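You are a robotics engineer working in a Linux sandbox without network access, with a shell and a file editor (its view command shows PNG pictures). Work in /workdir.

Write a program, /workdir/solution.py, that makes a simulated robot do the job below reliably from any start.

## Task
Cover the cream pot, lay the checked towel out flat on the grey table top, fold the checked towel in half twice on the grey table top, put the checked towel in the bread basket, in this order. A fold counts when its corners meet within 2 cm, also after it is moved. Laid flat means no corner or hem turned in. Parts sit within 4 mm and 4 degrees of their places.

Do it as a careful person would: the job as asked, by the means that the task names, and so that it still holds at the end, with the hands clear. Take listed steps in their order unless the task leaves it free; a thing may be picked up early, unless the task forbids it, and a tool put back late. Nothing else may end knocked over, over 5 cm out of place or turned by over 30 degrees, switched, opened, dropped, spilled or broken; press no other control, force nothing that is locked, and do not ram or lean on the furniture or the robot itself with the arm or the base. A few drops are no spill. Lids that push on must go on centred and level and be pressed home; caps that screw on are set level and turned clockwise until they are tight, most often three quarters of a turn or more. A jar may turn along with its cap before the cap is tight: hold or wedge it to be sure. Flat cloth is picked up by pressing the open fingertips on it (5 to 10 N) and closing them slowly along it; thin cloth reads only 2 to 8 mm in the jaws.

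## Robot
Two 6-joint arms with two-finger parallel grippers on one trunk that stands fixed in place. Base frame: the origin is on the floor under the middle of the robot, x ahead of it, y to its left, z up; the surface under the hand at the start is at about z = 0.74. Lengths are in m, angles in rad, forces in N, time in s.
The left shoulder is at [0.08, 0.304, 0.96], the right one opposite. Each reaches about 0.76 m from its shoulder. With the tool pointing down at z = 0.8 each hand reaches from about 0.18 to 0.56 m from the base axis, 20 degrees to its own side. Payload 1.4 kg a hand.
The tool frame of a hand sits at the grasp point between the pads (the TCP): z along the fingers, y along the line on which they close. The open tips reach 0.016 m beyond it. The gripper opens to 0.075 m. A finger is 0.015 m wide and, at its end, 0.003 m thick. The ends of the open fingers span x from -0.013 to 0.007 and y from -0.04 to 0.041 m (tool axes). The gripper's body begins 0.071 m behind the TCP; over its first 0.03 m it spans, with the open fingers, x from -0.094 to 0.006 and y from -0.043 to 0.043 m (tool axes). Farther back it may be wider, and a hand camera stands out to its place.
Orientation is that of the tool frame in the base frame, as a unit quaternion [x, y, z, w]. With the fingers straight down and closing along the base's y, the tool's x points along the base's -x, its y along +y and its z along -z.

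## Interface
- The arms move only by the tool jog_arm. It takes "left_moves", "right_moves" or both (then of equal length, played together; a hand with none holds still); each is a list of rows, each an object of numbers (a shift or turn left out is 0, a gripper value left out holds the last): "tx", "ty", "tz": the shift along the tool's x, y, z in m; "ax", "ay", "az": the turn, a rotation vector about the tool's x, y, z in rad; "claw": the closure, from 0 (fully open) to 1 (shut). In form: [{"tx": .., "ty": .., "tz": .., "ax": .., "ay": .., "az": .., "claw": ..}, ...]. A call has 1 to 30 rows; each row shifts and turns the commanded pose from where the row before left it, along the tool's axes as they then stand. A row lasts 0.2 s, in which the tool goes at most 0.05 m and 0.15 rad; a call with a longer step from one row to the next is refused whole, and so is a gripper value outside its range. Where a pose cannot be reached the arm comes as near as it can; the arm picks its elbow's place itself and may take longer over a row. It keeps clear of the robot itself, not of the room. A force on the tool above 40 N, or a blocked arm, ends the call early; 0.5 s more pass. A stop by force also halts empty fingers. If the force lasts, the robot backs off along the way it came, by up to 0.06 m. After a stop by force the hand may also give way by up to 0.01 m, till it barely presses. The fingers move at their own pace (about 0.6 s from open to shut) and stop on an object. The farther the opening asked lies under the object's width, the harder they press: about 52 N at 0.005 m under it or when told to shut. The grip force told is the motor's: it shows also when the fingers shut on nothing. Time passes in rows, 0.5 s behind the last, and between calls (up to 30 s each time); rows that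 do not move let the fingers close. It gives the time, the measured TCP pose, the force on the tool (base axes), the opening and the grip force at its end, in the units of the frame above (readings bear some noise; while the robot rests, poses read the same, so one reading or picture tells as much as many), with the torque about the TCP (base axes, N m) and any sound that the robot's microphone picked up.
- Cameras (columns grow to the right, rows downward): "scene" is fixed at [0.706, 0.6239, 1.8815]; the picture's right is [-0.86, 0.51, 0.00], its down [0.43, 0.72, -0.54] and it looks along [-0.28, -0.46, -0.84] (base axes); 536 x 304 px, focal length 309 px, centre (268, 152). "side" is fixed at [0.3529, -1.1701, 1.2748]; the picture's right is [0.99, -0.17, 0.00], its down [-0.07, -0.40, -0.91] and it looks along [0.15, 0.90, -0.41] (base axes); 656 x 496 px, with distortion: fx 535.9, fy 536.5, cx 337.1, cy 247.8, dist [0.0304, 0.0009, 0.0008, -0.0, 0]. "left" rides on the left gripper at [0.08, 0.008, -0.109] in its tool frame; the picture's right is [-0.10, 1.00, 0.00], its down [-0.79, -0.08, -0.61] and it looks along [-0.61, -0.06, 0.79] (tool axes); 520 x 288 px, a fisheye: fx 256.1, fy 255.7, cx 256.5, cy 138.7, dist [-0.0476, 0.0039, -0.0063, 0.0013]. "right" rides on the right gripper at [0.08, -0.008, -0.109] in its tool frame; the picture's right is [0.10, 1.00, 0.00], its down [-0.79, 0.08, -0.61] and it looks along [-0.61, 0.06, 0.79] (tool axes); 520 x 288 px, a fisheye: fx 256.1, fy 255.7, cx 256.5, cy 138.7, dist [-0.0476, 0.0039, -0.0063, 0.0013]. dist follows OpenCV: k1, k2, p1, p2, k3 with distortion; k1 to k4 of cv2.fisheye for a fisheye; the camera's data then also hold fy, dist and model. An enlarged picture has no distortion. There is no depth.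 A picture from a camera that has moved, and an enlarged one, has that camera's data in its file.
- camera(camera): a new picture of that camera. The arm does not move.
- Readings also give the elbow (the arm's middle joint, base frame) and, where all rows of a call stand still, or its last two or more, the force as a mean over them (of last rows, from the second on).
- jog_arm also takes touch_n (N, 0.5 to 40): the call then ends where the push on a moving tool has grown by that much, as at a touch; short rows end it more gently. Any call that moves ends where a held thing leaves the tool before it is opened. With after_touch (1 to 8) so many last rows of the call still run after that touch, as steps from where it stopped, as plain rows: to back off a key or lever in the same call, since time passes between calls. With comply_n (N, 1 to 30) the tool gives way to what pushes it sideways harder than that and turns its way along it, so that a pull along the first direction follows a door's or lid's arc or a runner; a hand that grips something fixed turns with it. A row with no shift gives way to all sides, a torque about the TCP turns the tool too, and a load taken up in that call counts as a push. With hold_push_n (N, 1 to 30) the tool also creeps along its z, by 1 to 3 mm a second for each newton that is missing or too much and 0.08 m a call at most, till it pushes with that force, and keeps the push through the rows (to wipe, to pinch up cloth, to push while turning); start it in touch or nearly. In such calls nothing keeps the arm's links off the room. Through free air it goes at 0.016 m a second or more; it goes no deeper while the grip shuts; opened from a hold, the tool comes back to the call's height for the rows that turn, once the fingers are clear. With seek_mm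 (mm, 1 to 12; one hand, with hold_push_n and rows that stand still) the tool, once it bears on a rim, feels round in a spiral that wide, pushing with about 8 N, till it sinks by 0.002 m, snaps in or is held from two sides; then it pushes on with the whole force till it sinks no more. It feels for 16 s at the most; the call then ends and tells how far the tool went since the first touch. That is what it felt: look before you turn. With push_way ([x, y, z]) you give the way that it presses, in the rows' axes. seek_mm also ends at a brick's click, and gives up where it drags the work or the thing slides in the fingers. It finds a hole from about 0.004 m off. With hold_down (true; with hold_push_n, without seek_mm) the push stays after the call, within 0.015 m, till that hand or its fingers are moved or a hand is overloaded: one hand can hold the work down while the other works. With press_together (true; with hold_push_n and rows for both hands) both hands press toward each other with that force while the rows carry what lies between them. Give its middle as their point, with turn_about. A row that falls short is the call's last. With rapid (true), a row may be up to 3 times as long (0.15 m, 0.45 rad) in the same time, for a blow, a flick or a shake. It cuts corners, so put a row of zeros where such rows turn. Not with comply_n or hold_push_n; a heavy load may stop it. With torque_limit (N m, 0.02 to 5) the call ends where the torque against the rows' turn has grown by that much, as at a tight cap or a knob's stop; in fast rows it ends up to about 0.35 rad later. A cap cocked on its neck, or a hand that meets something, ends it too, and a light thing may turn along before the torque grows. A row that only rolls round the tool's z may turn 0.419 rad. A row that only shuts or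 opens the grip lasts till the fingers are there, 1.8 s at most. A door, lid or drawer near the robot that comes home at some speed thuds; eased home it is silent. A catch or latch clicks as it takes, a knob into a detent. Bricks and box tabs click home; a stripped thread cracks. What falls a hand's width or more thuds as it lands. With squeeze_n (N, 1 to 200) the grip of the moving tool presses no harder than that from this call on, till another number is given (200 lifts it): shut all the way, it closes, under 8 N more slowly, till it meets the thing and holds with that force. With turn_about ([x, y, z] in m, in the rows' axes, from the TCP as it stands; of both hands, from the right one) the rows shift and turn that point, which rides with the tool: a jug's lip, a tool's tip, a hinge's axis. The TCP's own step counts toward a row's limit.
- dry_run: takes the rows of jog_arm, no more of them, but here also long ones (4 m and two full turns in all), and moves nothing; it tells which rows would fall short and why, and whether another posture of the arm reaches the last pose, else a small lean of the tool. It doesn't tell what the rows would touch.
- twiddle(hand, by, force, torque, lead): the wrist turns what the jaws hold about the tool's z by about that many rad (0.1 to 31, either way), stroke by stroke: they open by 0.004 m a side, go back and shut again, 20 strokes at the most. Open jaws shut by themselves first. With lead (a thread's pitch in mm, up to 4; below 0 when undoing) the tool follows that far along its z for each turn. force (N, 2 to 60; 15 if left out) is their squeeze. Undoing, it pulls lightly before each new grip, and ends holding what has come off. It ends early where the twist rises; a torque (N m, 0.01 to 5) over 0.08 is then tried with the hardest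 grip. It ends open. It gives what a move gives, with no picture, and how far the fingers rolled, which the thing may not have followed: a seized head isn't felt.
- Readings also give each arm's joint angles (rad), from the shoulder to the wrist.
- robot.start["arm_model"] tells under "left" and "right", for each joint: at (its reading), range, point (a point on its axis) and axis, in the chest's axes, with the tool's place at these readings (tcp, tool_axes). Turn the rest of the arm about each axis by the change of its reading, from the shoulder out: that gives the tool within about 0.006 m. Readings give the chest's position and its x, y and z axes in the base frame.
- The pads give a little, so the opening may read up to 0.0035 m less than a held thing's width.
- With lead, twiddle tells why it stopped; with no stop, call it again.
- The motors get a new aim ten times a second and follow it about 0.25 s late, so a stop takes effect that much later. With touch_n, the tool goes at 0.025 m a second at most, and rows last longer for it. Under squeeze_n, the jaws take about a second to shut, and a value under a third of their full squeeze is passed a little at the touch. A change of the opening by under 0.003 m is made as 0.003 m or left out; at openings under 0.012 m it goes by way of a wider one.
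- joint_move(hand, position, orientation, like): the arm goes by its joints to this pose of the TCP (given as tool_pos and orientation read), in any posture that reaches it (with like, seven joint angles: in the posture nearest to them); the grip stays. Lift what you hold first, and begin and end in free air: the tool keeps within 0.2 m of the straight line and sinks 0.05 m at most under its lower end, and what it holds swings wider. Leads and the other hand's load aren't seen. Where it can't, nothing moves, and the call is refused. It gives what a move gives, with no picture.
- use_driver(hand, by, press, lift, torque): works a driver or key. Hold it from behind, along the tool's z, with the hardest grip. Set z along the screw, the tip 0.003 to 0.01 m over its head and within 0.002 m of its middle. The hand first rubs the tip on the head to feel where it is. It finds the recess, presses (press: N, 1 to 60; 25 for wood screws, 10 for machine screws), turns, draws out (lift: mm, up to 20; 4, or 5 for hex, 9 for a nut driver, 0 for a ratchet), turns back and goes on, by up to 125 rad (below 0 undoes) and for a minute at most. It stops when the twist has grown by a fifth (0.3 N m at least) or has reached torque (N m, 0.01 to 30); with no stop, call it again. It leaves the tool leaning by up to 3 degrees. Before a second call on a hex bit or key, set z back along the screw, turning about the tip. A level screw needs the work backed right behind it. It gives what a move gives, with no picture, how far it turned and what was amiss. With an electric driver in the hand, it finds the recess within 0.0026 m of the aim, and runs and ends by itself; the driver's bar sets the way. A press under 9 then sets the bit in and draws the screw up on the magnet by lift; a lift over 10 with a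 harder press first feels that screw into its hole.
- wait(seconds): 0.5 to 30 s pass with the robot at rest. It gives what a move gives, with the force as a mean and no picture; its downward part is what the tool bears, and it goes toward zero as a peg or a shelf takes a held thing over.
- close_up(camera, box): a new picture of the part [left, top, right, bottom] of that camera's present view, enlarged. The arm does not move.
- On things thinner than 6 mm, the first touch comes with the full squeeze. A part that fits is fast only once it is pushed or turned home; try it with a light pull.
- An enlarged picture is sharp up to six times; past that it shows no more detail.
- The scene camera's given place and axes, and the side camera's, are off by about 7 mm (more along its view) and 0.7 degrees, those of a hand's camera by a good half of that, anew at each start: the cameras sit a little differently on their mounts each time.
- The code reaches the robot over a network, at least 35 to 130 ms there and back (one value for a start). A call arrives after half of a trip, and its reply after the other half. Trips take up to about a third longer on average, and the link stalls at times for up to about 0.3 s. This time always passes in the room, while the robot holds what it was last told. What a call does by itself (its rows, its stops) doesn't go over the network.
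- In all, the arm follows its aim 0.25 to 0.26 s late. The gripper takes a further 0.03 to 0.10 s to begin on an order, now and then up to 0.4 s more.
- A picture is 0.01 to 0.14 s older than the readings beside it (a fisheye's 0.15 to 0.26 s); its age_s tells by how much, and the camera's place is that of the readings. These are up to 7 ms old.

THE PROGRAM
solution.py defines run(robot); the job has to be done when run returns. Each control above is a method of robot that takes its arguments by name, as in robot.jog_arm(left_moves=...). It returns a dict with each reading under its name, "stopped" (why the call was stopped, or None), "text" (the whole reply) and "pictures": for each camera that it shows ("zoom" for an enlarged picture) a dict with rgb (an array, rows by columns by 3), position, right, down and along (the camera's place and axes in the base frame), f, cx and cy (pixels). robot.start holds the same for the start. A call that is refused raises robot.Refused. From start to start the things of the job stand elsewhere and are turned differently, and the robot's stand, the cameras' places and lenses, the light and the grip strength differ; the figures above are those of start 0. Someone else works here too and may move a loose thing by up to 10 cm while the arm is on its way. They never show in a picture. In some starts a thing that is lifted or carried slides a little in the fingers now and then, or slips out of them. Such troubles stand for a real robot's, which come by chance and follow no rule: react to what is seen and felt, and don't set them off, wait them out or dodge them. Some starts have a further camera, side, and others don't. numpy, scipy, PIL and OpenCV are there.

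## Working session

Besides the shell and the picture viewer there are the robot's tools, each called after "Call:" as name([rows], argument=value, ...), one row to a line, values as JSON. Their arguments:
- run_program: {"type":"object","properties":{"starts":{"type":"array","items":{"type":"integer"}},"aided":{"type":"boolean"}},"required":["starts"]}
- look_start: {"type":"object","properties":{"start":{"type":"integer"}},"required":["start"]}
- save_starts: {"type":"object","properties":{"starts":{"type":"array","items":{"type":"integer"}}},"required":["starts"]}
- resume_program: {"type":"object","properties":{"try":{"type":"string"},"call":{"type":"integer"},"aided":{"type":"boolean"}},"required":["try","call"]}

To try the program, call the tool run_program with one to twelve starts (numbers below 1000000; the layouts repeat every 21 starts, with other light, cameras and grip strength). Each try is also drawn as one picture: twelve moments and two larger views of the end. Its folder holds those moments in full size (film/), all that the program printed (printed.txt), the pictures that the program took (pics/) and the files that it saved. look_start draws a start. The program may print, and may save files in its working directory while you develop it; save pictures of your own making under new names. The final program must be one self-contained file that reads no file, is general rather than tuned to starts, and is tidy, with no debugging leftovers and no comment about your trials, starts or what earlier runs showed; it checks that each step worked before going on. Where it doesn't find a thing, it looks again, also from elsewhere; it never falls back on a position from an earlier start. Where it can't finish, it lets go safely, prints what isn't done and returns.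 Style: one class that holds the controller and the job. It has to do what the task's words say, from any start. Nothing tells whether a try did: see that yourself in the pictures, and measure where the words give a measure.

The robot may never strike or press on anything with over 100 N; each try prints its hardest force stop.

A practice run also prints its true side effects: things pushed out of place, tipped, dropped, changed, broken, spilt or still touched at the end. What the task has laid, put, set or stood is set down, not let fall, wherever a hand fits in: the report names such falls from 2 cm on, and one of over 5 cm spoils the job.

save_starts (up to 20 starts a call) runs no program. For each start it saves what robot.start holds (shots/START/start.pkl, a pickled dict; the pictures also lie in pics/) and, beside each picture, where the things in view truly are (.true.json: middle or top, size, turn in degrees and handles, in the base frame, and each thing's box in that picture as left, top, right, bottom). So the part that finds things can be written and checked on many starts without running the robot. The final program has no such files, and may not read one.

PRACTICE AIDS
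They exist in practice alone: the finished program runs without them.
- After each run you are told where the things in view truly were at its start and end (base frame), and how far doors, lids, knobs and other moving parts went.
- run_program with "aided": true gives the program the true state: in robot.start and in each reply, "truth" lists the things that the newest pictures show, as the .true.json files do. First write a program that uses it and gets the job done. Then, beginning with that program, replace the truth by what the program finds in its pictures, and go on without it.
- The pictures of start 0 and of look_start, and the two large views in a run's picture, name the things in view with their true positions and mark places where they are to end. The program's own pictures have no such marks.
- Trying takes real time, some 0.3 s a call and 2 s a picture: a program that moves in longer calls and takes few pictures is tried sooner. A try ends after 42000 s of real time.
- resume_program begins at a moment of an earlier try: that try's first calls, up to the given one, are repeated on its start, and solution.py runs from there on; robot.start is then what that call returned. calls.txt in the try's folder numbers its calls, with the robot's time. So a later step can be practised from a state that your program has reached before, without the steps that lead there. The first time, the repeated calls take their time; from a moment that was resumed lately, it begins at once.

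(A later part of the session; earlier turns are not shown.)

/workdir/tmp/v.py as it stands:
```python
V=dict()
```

View /workdir/tmp/m.png

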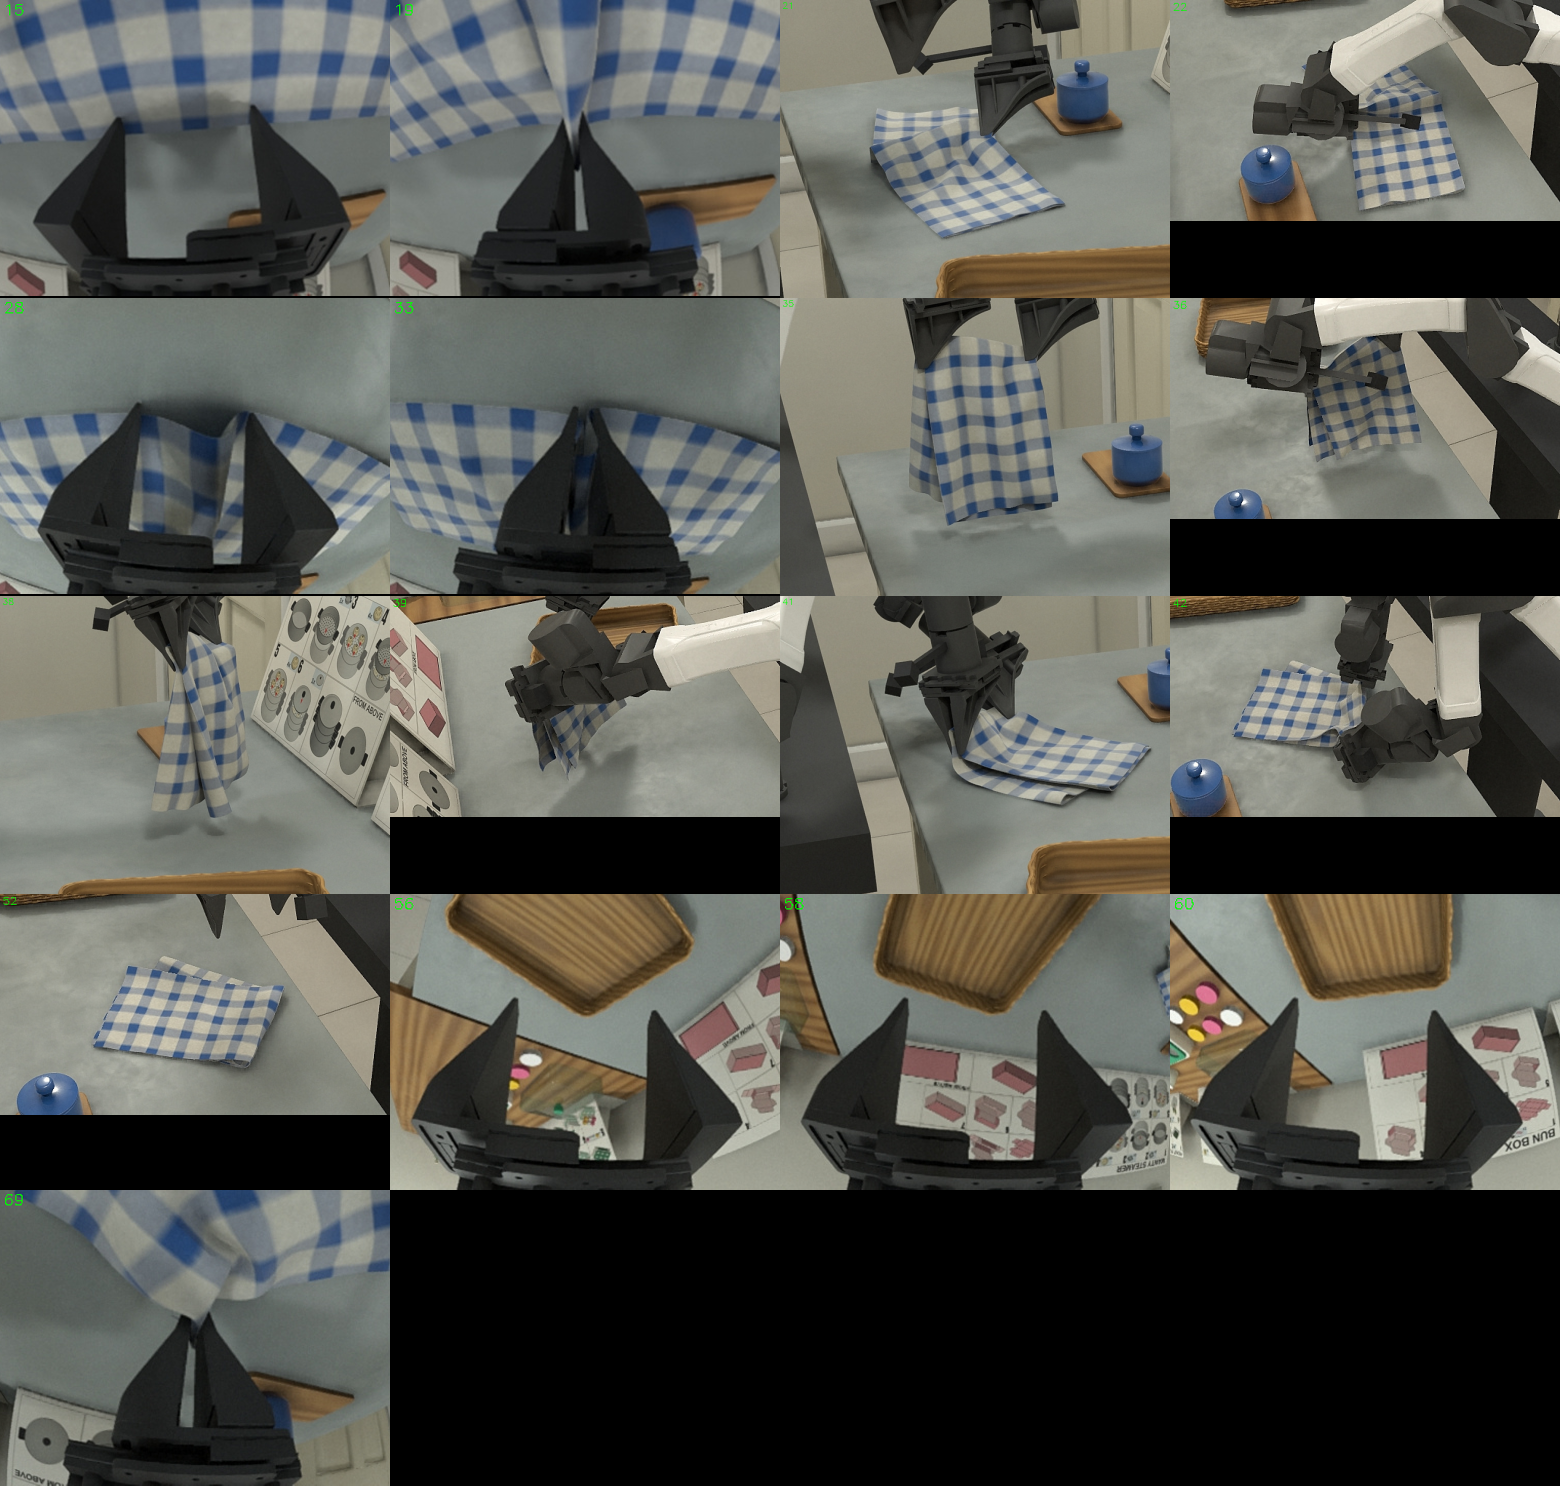

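```bash
cd /workdir; ls; wc -l src/*.py; cat build.sh v.sh
```

```text
MUJOCO_LOG.TXT
__pycache__
build.sh
dev.py
mont.py
pics
runs
shots
solution.py
src
src_010
src_013
src_015
src_016
src_023
src_024
src_028
src_033
src_034
src_038
src_046
src_054
src_old
start0
tmp
v.sh
  214 src/00_head.py
  179 src/10_motion.py
  137 src/20_camera.py
  141 src/25_things.py
  121 src/30_sight.py
  143 src/35_lid.py
  362 src/40_towel.py
  258 src/50_fold.py
   42 src/devtail.py
 1597 total
#!/bin/bash
cd /workdir; cat src/[0-9]*.py src/devtail.py "$@" > solution.py; python3 -m py_compile solution.py; date
#!/bin/bash
cd /workdir; echo "V=$2" > tmp/v.py; ./build.sh tmp/st.py tmp/base.py tmp/pp.py tmp/v.py $1
```

```bash
cd /workdir; cat src/00_head.py src/10_motion.py
```

```text
"""Cover the cream pot, lay the towel out flat, fold it twice and put it in the bread basket.

A place of a hand is six numbers: x, y, z of its fingertips, the heading (the way its camera
faces, seen from above) and the lean of the fingers toward that heading and to the left of it.
"""
import contextlib
import itertools
from types import SimpleNamespace

import cv2
import numpy as np
from scipy import ndimage
from scipy.optimize import least_squares
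from scipy.spatial.transform import Rotation

HANDS = ("left", "right")
OTHER = {"left": "right", "right": "left"}
SIDE = {"left": 1.0, "right": -1.0}
UP = np.array([0.0, 0.0, 1.0])
STEPS = ("cover the pot", "lay the towel flat", "fold it twice", "put it in the basket")
SETBACKS = (RuntimeError, ValueError, IndexError)

# The robot.
SHOULDER = {"left": np.array([0.06, 0.3, 0.96]), "right": np.array([0.06, -0.3, 0.96])}
SHOULDER_OUT, UPPER_ARM, FOREARM, FOREARM_BEND, WRIST = 0.02, 0.264, 0.2522, 0.2402, 0.074
WRIST_TO_TCP = np.array([0.044, 0.0, 0.1663])
JOINT_LOW = np.array([-2.4, -1.4, 0.78, -1.42, -1.4, -1.95])
JOINT_HIGH = np.array([2.4, 1.95, 2.95, 1.42, 1.4, 1.95])
POINTING_DOWN = np.diag([-1.0, 1.0, -1.0])
FULL_OPENING = 0.075
FINGERTIP = np.array([0.003, 0.0, 0.016])
BULGES = np.array([[0.085, 0.0, -0.16], [0.085, 0.0, -0.11], [0.0, 0.06, -0.055], [0.0, -0.06, -0.055], [-0.044, 0.0, -0.24],
                   [-0.094, 0.03, -0.071], [-0.094, -0.03, -0.071]])
UNDERSIDE = np.array([[x, y, z] for x, z in ((-0.094, -0.071), (-0.06, -0.065), (-0.03, -0.025), (0.0, -0.071), (0.1, -0.11))
                      for y in (-0.04, 0.0, 0.04)])
TRUNK_FRONT, TRUNK_TOP = 0.19, 0.93
WIDE_BOX = [90, 0, 430, 200]
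FINGER_PEAKS = np.array([[0.0055, -0.0397, 0.016], [0.0055, 0.0397, 0.016]])

# The things.
TABLE_Z = 0.74
TOWEL_LONG, TOWEL_SHORT, CHECK = 0.47, 0.33, 0.0394
INSET, CREASE_BITE = 0.021, 0.05
HEAP_HANG, CORNER_HANG, HEM_HANG, DIAGONAL_HANG = 0.41, 0.555, 0.3, 0.22
LEAST_SPAN, HEM_SPAN, DIAGONAL_SPAN = 0.37, 0.445, 0.55
BASKET_HALF, BASKET_TOP = np.array([0.1525, 0.1175]), 0.785
TABLE_HALF, BOARD_HALF = np.array([0.345, 0.595]), np.array([0.047, 0.095])
SIGNS = np.array([[1, 1], [1, -1], [-1, -1], [-1, 1]])

# The pot and its lid: rings of (radius, height) from where the two meet. A pose is x, y, z and two tilts.
POT = ((0.0365, -0.05), (0.037, -0.002), (0.036, 0.0))
LID = ((0.029, -0.007), (0.037, 0.0005), (0.0368, 0.0025), (0.011, 0.027), (0.0085, 0.03))
LID_ON_POT = POT[:1] + LID[1:]
LID_IN_HAND = ((0.011, 0.03), (0.0305, -0.007), *LID[1:3])
POT_RIM, KNOB = 0.803, 0.023

# The map of the table: a grid of points in the base frame.
CELL = 0.002
GRID = np.stack(np.meshgrid(np.arange(0, 1, CELL), np.arange(-1, 1, CELL), indexing="ij"), -1)


def turn(vector):
    """Rotation matrix of a rotation vector."""
    return cv2.Rodrigues(np.asarray(vector, float))[0]


def turn_between(first, second):
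    """Rotation vector, in the axes of the first orientation, that leads to the second."""
    return Rotation.from_matrix(first.T @ second).as_rotvec()


def norm(vectors):
    return np.linalg.norm(vectors, axis=-1)


def unit(vectors):
    return vectors / (norm(vectors)[..., None] + 1e-12)


def bearing(vector):
    return np.arctan2(vector[1], vector[0])


def way(angle):
    return np.array([np.cos(angle), np.sin(angle)])


def wrap(angle):
    return (angle + np.pi) % (2 * np.pi) - np.pi


def at_height(points, z):
    points = np.asarray(points, float)[..., :2]
    return np.concatenate([points, np.full(points.shape[:-1] + (1,), z)], -1)


def across(vector):
    return np.array([-vector[1], vector[0]])


def place_at(point, height, heading, lean=0.0, cant=0.0):
    """The place at some height over a point of the table."""
    return np.r_[point[:2], TABLE_Z + height, heading, lean, cant]


def slanted(point, height, heading, slant):
    """The place at which the fingers slant by so much along the base's x and y."""
    return place_at(point, height, heading, *(slant @ np.c_[way(heading), across(way(heading))]))


def shifted(place, step=(0, 0), rise=0.0):
    return place + np.r_[step, rise, 0, 0, 0]


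def axes_at(place):
    return turn(place[3] * UP) @ turn([place[5], -place[4], 0]) @ POINTING_DOWN


def outside(pose, half, points):
    """How far points lie outside a rectangle with this middle and turn, seen from above."""
    return (abs((points[..., :2] - pose[:2]) @ np.c_[way(pose[2]), across(way(pose[2]))]) - half).max(-1)


def round_body(shape, pose):
    """Points on the rings of a round thing."""
    ring = way(np.linspace(0, 2 * np.pi, 48, endpoint=False)).T
    return pose[:3] + np.array([at_height(radius * ring, z) for radius, z in shape]) @ turn([*pose[3:], 0]).T


def silhouette(view, points):
    """The pixels of a view that a convex thing with these points covers."""
    pixels = project(view, points).reshape(-1, 2).clip(-3000, 3000).astype(np.int32)
    return cv2.fillConvexPoly(np.zeros(view["rgb"].shape[:2], np.uint8), cv2.convexHull(pixels), 1) > 0


def disc(radius):
    """A round window on the map."""
    return cv2.getStructuringElement(cv2.MORPH_ELLIPSE, (2 * round(radius / CELL) + 1,) * 2)


def on_map(values, points):
    return ndimage.map_coordinates(values, np.moveaxis((points - GRID[0, 0]) / CELL, -1, 0), order=0)


def tool_pose(hand, joints):
    """Forward kinematics: position and axes of the tool."""
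    swing, shoulder, elbow, pitch, sideways, roll = joints
    slopes = np.array([shoulder, shoulder + elbow - FOREARM_BEND, shoulder + elbow + pitch])
    links = np.array([UPPER_ARM, FOREARM, WRIST])
    plane = turn(swing * UP)
    axes = plane @ turn([0, slopes[2], 0]) @ turn([-sideways, 0, 0]) @ turn(roll * UP)
    wrist = plane @ [SHOULDER_OUT + links @ np.sin(slopes), 0, links @ np.cos(slopes)]
    return SHOULDER[hand] + wrist + axes @ WRIST_TO_TCP, axes


def joint_angles(hand, position, axes):
    """Inverse kinematics; beyond its reach the arm comes out straight."""
    wrist = position - axes @ WRIST_TO_TCP - SHOULDER[hand]
    swing = bearing(wrist)
    local = turn(-swing * UP) @ axes
    slope = np.arctan2(local[0, 2], local[2, 2]) % (2 * np.pi)
    unrolled = np.array([np.cos(slope), 0, -np.sin(slope)]) @ local
    out = np.hypot(*wrist[:2]) - SHOULDER_OUT - WRIST * np.sin(slope)
    high = wrist[2] - WRIST * np.cos(slope)
    bend = np.arccos(np.clip((out**2 + high**2 - UPPER_ARM**2 - FOREARM**2) / (2 * UPPER_ARM * FOREARM), -1, 1))
    shoulder = np.arctan2(out, high) - np.arctan2(FOREARM * np.sin(bend), UPPER_ARM + FOREARM * np.cos(bend))
    elbow = bend + FOREARM_BEND
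    return np.array([swing, shoulder, elbow, slope - shoulder - elbow,
                     np.arcsin(np.clip(local[1, 2], -1, 1)), -bearing(unrolled)])


def project(view, points):
    """Pixels at which points of the room appear in a view; points behind it land far outside."""
    x, y, z = np.moveaxis((np.asarray(points, float) - view["position"]) @ view["axes"], -1, 0)
    if view.get("model") == "fisheye":
        radius = np.hypot(x, y) + 1e-9
        angle = np.minimum(np.arctan2(radius, z), 1.4)
        scale = angle * np.polyval([*view["dist"][::-1], 1], angle**2) / radius
    else:
        scale = 1 / np.maximum(z, 1e-3)
    return np.stack([view["cx"] + view["f"] * x * scale, view["cy"] + view.get("fy", view["f"]) * y * scale], -1) - 0.5


def sight_lines(view, pixels):
    """Unit directions, in the camera's axes, in which pixels look."""
    flat = (np.asarray(pixels, float) + 0.5 - [view["cx"], view["cy"]]) / [view["f"], view.get("fy", view["f"])]
    radius = norm(flat)[..., None]
    angle = np.arctan(radius)
    if view.get("model") == "fisheye":
        for _ in range(8):
            angle = radius / np.polyval([*view["dist"][::-1], 1], angle**2)
    return np.concatenate([unit(flat) * np.sin(angle), np.cos(angle)], -1)


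class TowelJob:
    """The controller of both arms and the job that it does with them."""

    def __init__(self, robot):
        self.robot = robot
        self.state, self.done = robot.start, 0
        self.joint_error = {hand: np.zeros(6) for hand in HANDS}
        self.base_error = {hand: np.zeros(3) for hand in HANDS}
        self.aimed = {hand: self.reading(hand) for hand in HANDS}
        self.place = {hand: np.r_[position + axes @ FINGERTIP, bearing(-axes[:, 0]), 0, 0]
                      for hand, (position, axes) in self.aimed.items()}
        self.table_middle, self.table_turn, self.centre, self.lane = None, 0.0, 0.0, 0.0
        self.pot = self.lid = self.basket = self.basket_edge = self.board = self.board_edge = None
        self.told_mount, self.mount, self.backward = {}, {}, {}
        for hand, (position, axes) in self.aimed.items():
            picture = robot.start["pictures"][hand]
            self.told_mount[hand] = self.mount[hand] = (
                (picture["position"] - position) @ axes,
                axes.T @ np.c_[picture["right"], picture["down"], picture["along"]])

    def reading(self, hand):
        return (np.array(self.state[hand + "_tool_pos"]),
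                Rotation.from_quat(self.state[hand + "_orientation"]).as_matrix())

    def opening(self, hand):
        return self.state[hand + "_grip_width"]

    def corrected(self, hand, position, axes, sign=1):
        """The true pose for a reading of the tool or, with sign -1, the reading for a true pose."""
        shift = self.base_error[hand]
        joints = joint_angles(hand, position - shift * (sign < 0), axes)
        moved, axes = tool_pose(hand, joints + sign * self.joint_error[hand])
        return position + moved - tool_pose(hand, joints)[0] + sign * shift, axes

    def pose(self, hand):
        return self.corrected(hand, *self.reading(hand))

    def fingertips(self, hand):
        position, axes = self.pose(hand)
        return position + axes @ FINGERTIP

    def in_reach(self, hand, point, axes):
        """Whether the fingertips can be at a point with the joints in range and the hand clear of things."""
        position = point - axes @ FINGERTIP - self.base_error[hand]
        joints = joint_angles(hand, position, axes) - self.joint_error[hand]
        bulges = position + BULGES @ axes.T
        underside = np.maximum(point, [-9, -9, TABLE_Z]) + (UNDERSIDE - FINGERTIP) @ axes.T
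        return bool((joints > JOINT_LOW).all() and (joints < JOINT_HIGH).all()
                    and (bulges[:, 0] + np.maximum(bulges[:, 2] - TRUNK_TOP, 0) > TRUNK_FRONT).all()
                    and (underside[:, 2] > self.skyline(underside)).all())

    def skyline(self, points):
        """How high the covered pot and the basket's rim stand at some points, with a margin."""
        heights = np.zeros(len(points))
        if self.pot is not None and self.covered():
            heights = np.interp(norm(points[:, :2] - self.pot[:2]), [0.025, 0.05, 0.07], [0.845, 0.822, 0.7])
        if self.basket is not None:
            heights = np.maximum(heights, (abs(self.off_basket(points)) < 0.02) * (BASKET_TOP + 0.005))
        return heights

    def off_basket(self, points):
        return outside(self.basket, BASKET_HALF, points)

    def orientation(self, hand, place, slack=2.0):
        """The tool's axes at a place, tilted by up to slack outward or toward the trunk as the reach needs."""
        axes = axes_at(place)
        outward = np.r_[way(bearing(place[:2] - SHOULDER[hand][:2]) - np.pi / 2), 0]
        for extra in np.arange(0, slack + 0.01, 0.025):
            for tilted in (turn(outward * extra) @ axes, turn([0, min(extra, 0.8), 0]) @ axes):
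                if self.in_reach(hand, place[:3], tilted):
                    return tilted
        return None

    def tilt_needed(self, hand, place):
        axes = self.orientation(hand, place)
        return np.inf if axes is None else np.arccos(np.clip(-axes[2, 2], -1, 1))

    def command(self, hand, place):
        """The reading of the tool that puts the hand at a place or, too near the trunk, a little ahead of it."""
        for ahead in np.arange(6) * 0.01:
            axes = self.orientation(hand, shifted(place, (ahead, 0)))
            if axes is not None:
                return self.corrected(hand, place[:3] + [ahead, 0, 0] - axes @ FINGERTIP, axes, -1)
        raise RuntimeError(f"the {hand} hand cannot reach {place[:3].round(2)}")

    def move(self, routes, pace=0.048, claw=None, rest=0, **options):
        """Take one or both hands, in step, along lists of places."""
        routes = {hand: np.vstack([self.place[hand], route]) for hand, route in routes.items()}
        legs = np.diff(list(routes.values()), axis=1)
        counts = np.maximum(norm(legs[..., :3]) / pace, norm(legs[..., 3:]) / max(0.135, 2.8 * pace)).max(0).astype(int) + 1
        marks = np.concatenate([leg + np.arange(1, count + 1) / count for leg, count in enumerate(counts)])
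        paths = {}
        for hand, route in routes.items():
            places = np.array([np.interp(marks, range(len(route)), column) for column in route.T]).T
            paths[hand] = [self.command(hand, place) for place in places]
            paths[hand] += paths[hand][-1:] * rest
        for hand, route in routes.items():
            self.place[hand] = route[-1].copy()
        self.follow(paths, claw, **options)

    def follow(self, paths, claw=None, **options):
        """Send poses, in terms of the readings, as rows; claw is one closure or one for each pose."""
        count = len(next(iter(paths.values())))
        claws = [None] * count if claw is None else np.broadcast_to(claw, count)
        rows, stride = {hand: [] for hand in paths}, 3 if options.get("rapid") else 1
        for index in range(count):
            steps = {hand: (path[index][0] - self.aimed[hand][0], turn_between(self.aimed[hand][1], path[index][1]))
                     for hand, path in paths.items()}
            parts = int(max(max(norm(shift) / 0.0498, norm(spin) / 0.148) for shift, spin in steps.values()) / stride) + 1
            for hand, (shift, spin) in steps.items():
                for part in range(parts):
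                    step = np.r_[shift @ self.aimed[hand][1] @ turn(spin * part / parts), spin] / parts
                    row = dict(zip(("tx", "ty", "tz", "ax", "ay", "az"), step.round(6).tolist()))
                    rows[hand].append(row if claws[index] is None else {**row, "claw": float(claws[index])})
                self.aimed[hand] = paths[hand][index]
        for first in range(0, len(rows[hand]), 30):
            self.state = self.robot.jog_arm(**{hand + "_moves": rows[hand][first:first + 30] for hand in rows}, **options)
            if self.state["stopped"] or "out of reach" in self.state["text"]:
                for hand in paths:
                    self.take_stock(hand)
                raise RuntimeError(f"a move fell short ({self.state['stopped'] or 'out of reach'})")
        for hand in paths:
            if self.place[hand][2] > TABLE_Z:
                self.track(hand)

    def take_stock(self, hand):
        """Start anew from where a hand has come to rest."""
        axes = self.pose(hand)[1]
        outward = bearing(self.fingertips(hand)[:2] - SHOULDER[hand][:2])
        heading = outward + wrap(bearing(axes[:, 1]) - np.pi / 2 - outward)
        self.aimed[hand] = self.reading(hand)
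        self.place[hand] = np.r_[self.fingertips(hand), heading, np.arctan2(axes[:2, 2] @ way(heading), -axes[2, 2]), 0]

    def track(self, hand):
        """Draw the believed command toward the reading: sag and pressing set the two apart unseen."""
        position, axes = self.reading(hand)
        shift, spin = self.aimed[hand][0] - position, turn_between(axes, self.aimed[hand][1])
        self.aimed[hand] = (position + np.clip(0.8 * shift, -0.005, 0.005), axes @ turn(np.clip(0.8 * spin, -0.02, 0.02)))

    def settle(self, hands, within=0.002, tries=3):
        """Make up for the joints' friction till the hands are at their places."""
        for _ in range(tries):
            paths = {}
            for hand in hands:
                wanted, (position, axes) = self.command(hand, self.place[hand]), self.reading(hand)
                if norm(wanted[0] - position) > within:
                    paths[hand] = [(self.aimed[hand][0] + wanted[0] - position,
                                    wanted[1] @ axes.T @ self.aimed[hand][1])] * 2
            if not paths:
                return
            self.follow(paths)

    def nudge(self, steps, pace=0.012, **options):
        """Shift hands by a step each in short rows, keeping what settling has made up."""
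        shares = np.linspace(0, 1, int(max(map(norm, steps.values())) / pace) + 2)[1:]
        paths = {}
        for hand, step in steps.items():
            position, axes = self.aimed[hand]
            self.place[hand][:3] += step
            paths[hand] = [(position + share * step, axes) for share in shares]
        self.follow(paths, **options)

    def lift(self, hands, height, **options):
        self.move({hand: [shifted(self.place[hand], rise=height)] for hand in hands}, **options)

    def grip(self, hands, width):
        """Set the jaws, also where the arm falls short of its pose."""
        with contextlib.suppress(RuntimeError):
            self.follow({hand: [self.aimed[hand]] for hand in hands}, 1 - width / FULL_OPENING)

    def spot(self, ahead, aside):
        """A point on the table, measured from its middle away from the robot and to the left."""
        return self.table_middle + ahead * way(self.table_turn) + aside * across(way(self.table_turn))

    def on_table(self, points):
        """The reverse of spot."""
        return (points[..., :2] - self.table_middle) @ np.c_[way(self.table_turn), across(way(self.table_turn))]

    def abreast(self, x):
        """How far ahead of the table's middle a point lies that is x ahead of the robot."""
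        return self.on_table(np.array([x, 0.0]))[0]

    def station(self, hand, ahead, aside, height, heading=None, lean=0.0):
        """A place over the table. The hand faces away from its shoulder or, as far as the wrist rolls, a given way."""
        point = self.spot(ahead, aside)
        outward = bearing(point - SHOULDER[hand][:2])
        roll = 0 if heading is None else np.clip(self.table_turn + heading - outward, -1.65, 1.65)
        return place_at(point, height, outward + roll, lean)

    def park(self, hand):
        """Take an empty hand up and out of the other's way."""
        aside = place_at([0.3, 0.42 * SIDE[hand]], 0.28, 0.3 * SIDE[hand], 0.2)
        if norm(self.place[hand] - aside) > 0.001:
            self.move({hand: [self.raised(hand), aside]}, claw=0)

    def raised(self, hand):
        """The place over a hand at which it is clear of everything on the table."""
        return shifted(self.place[hand], rise=max(TABLE_Z + 0.13 - self.place[hand][2], 0))
```

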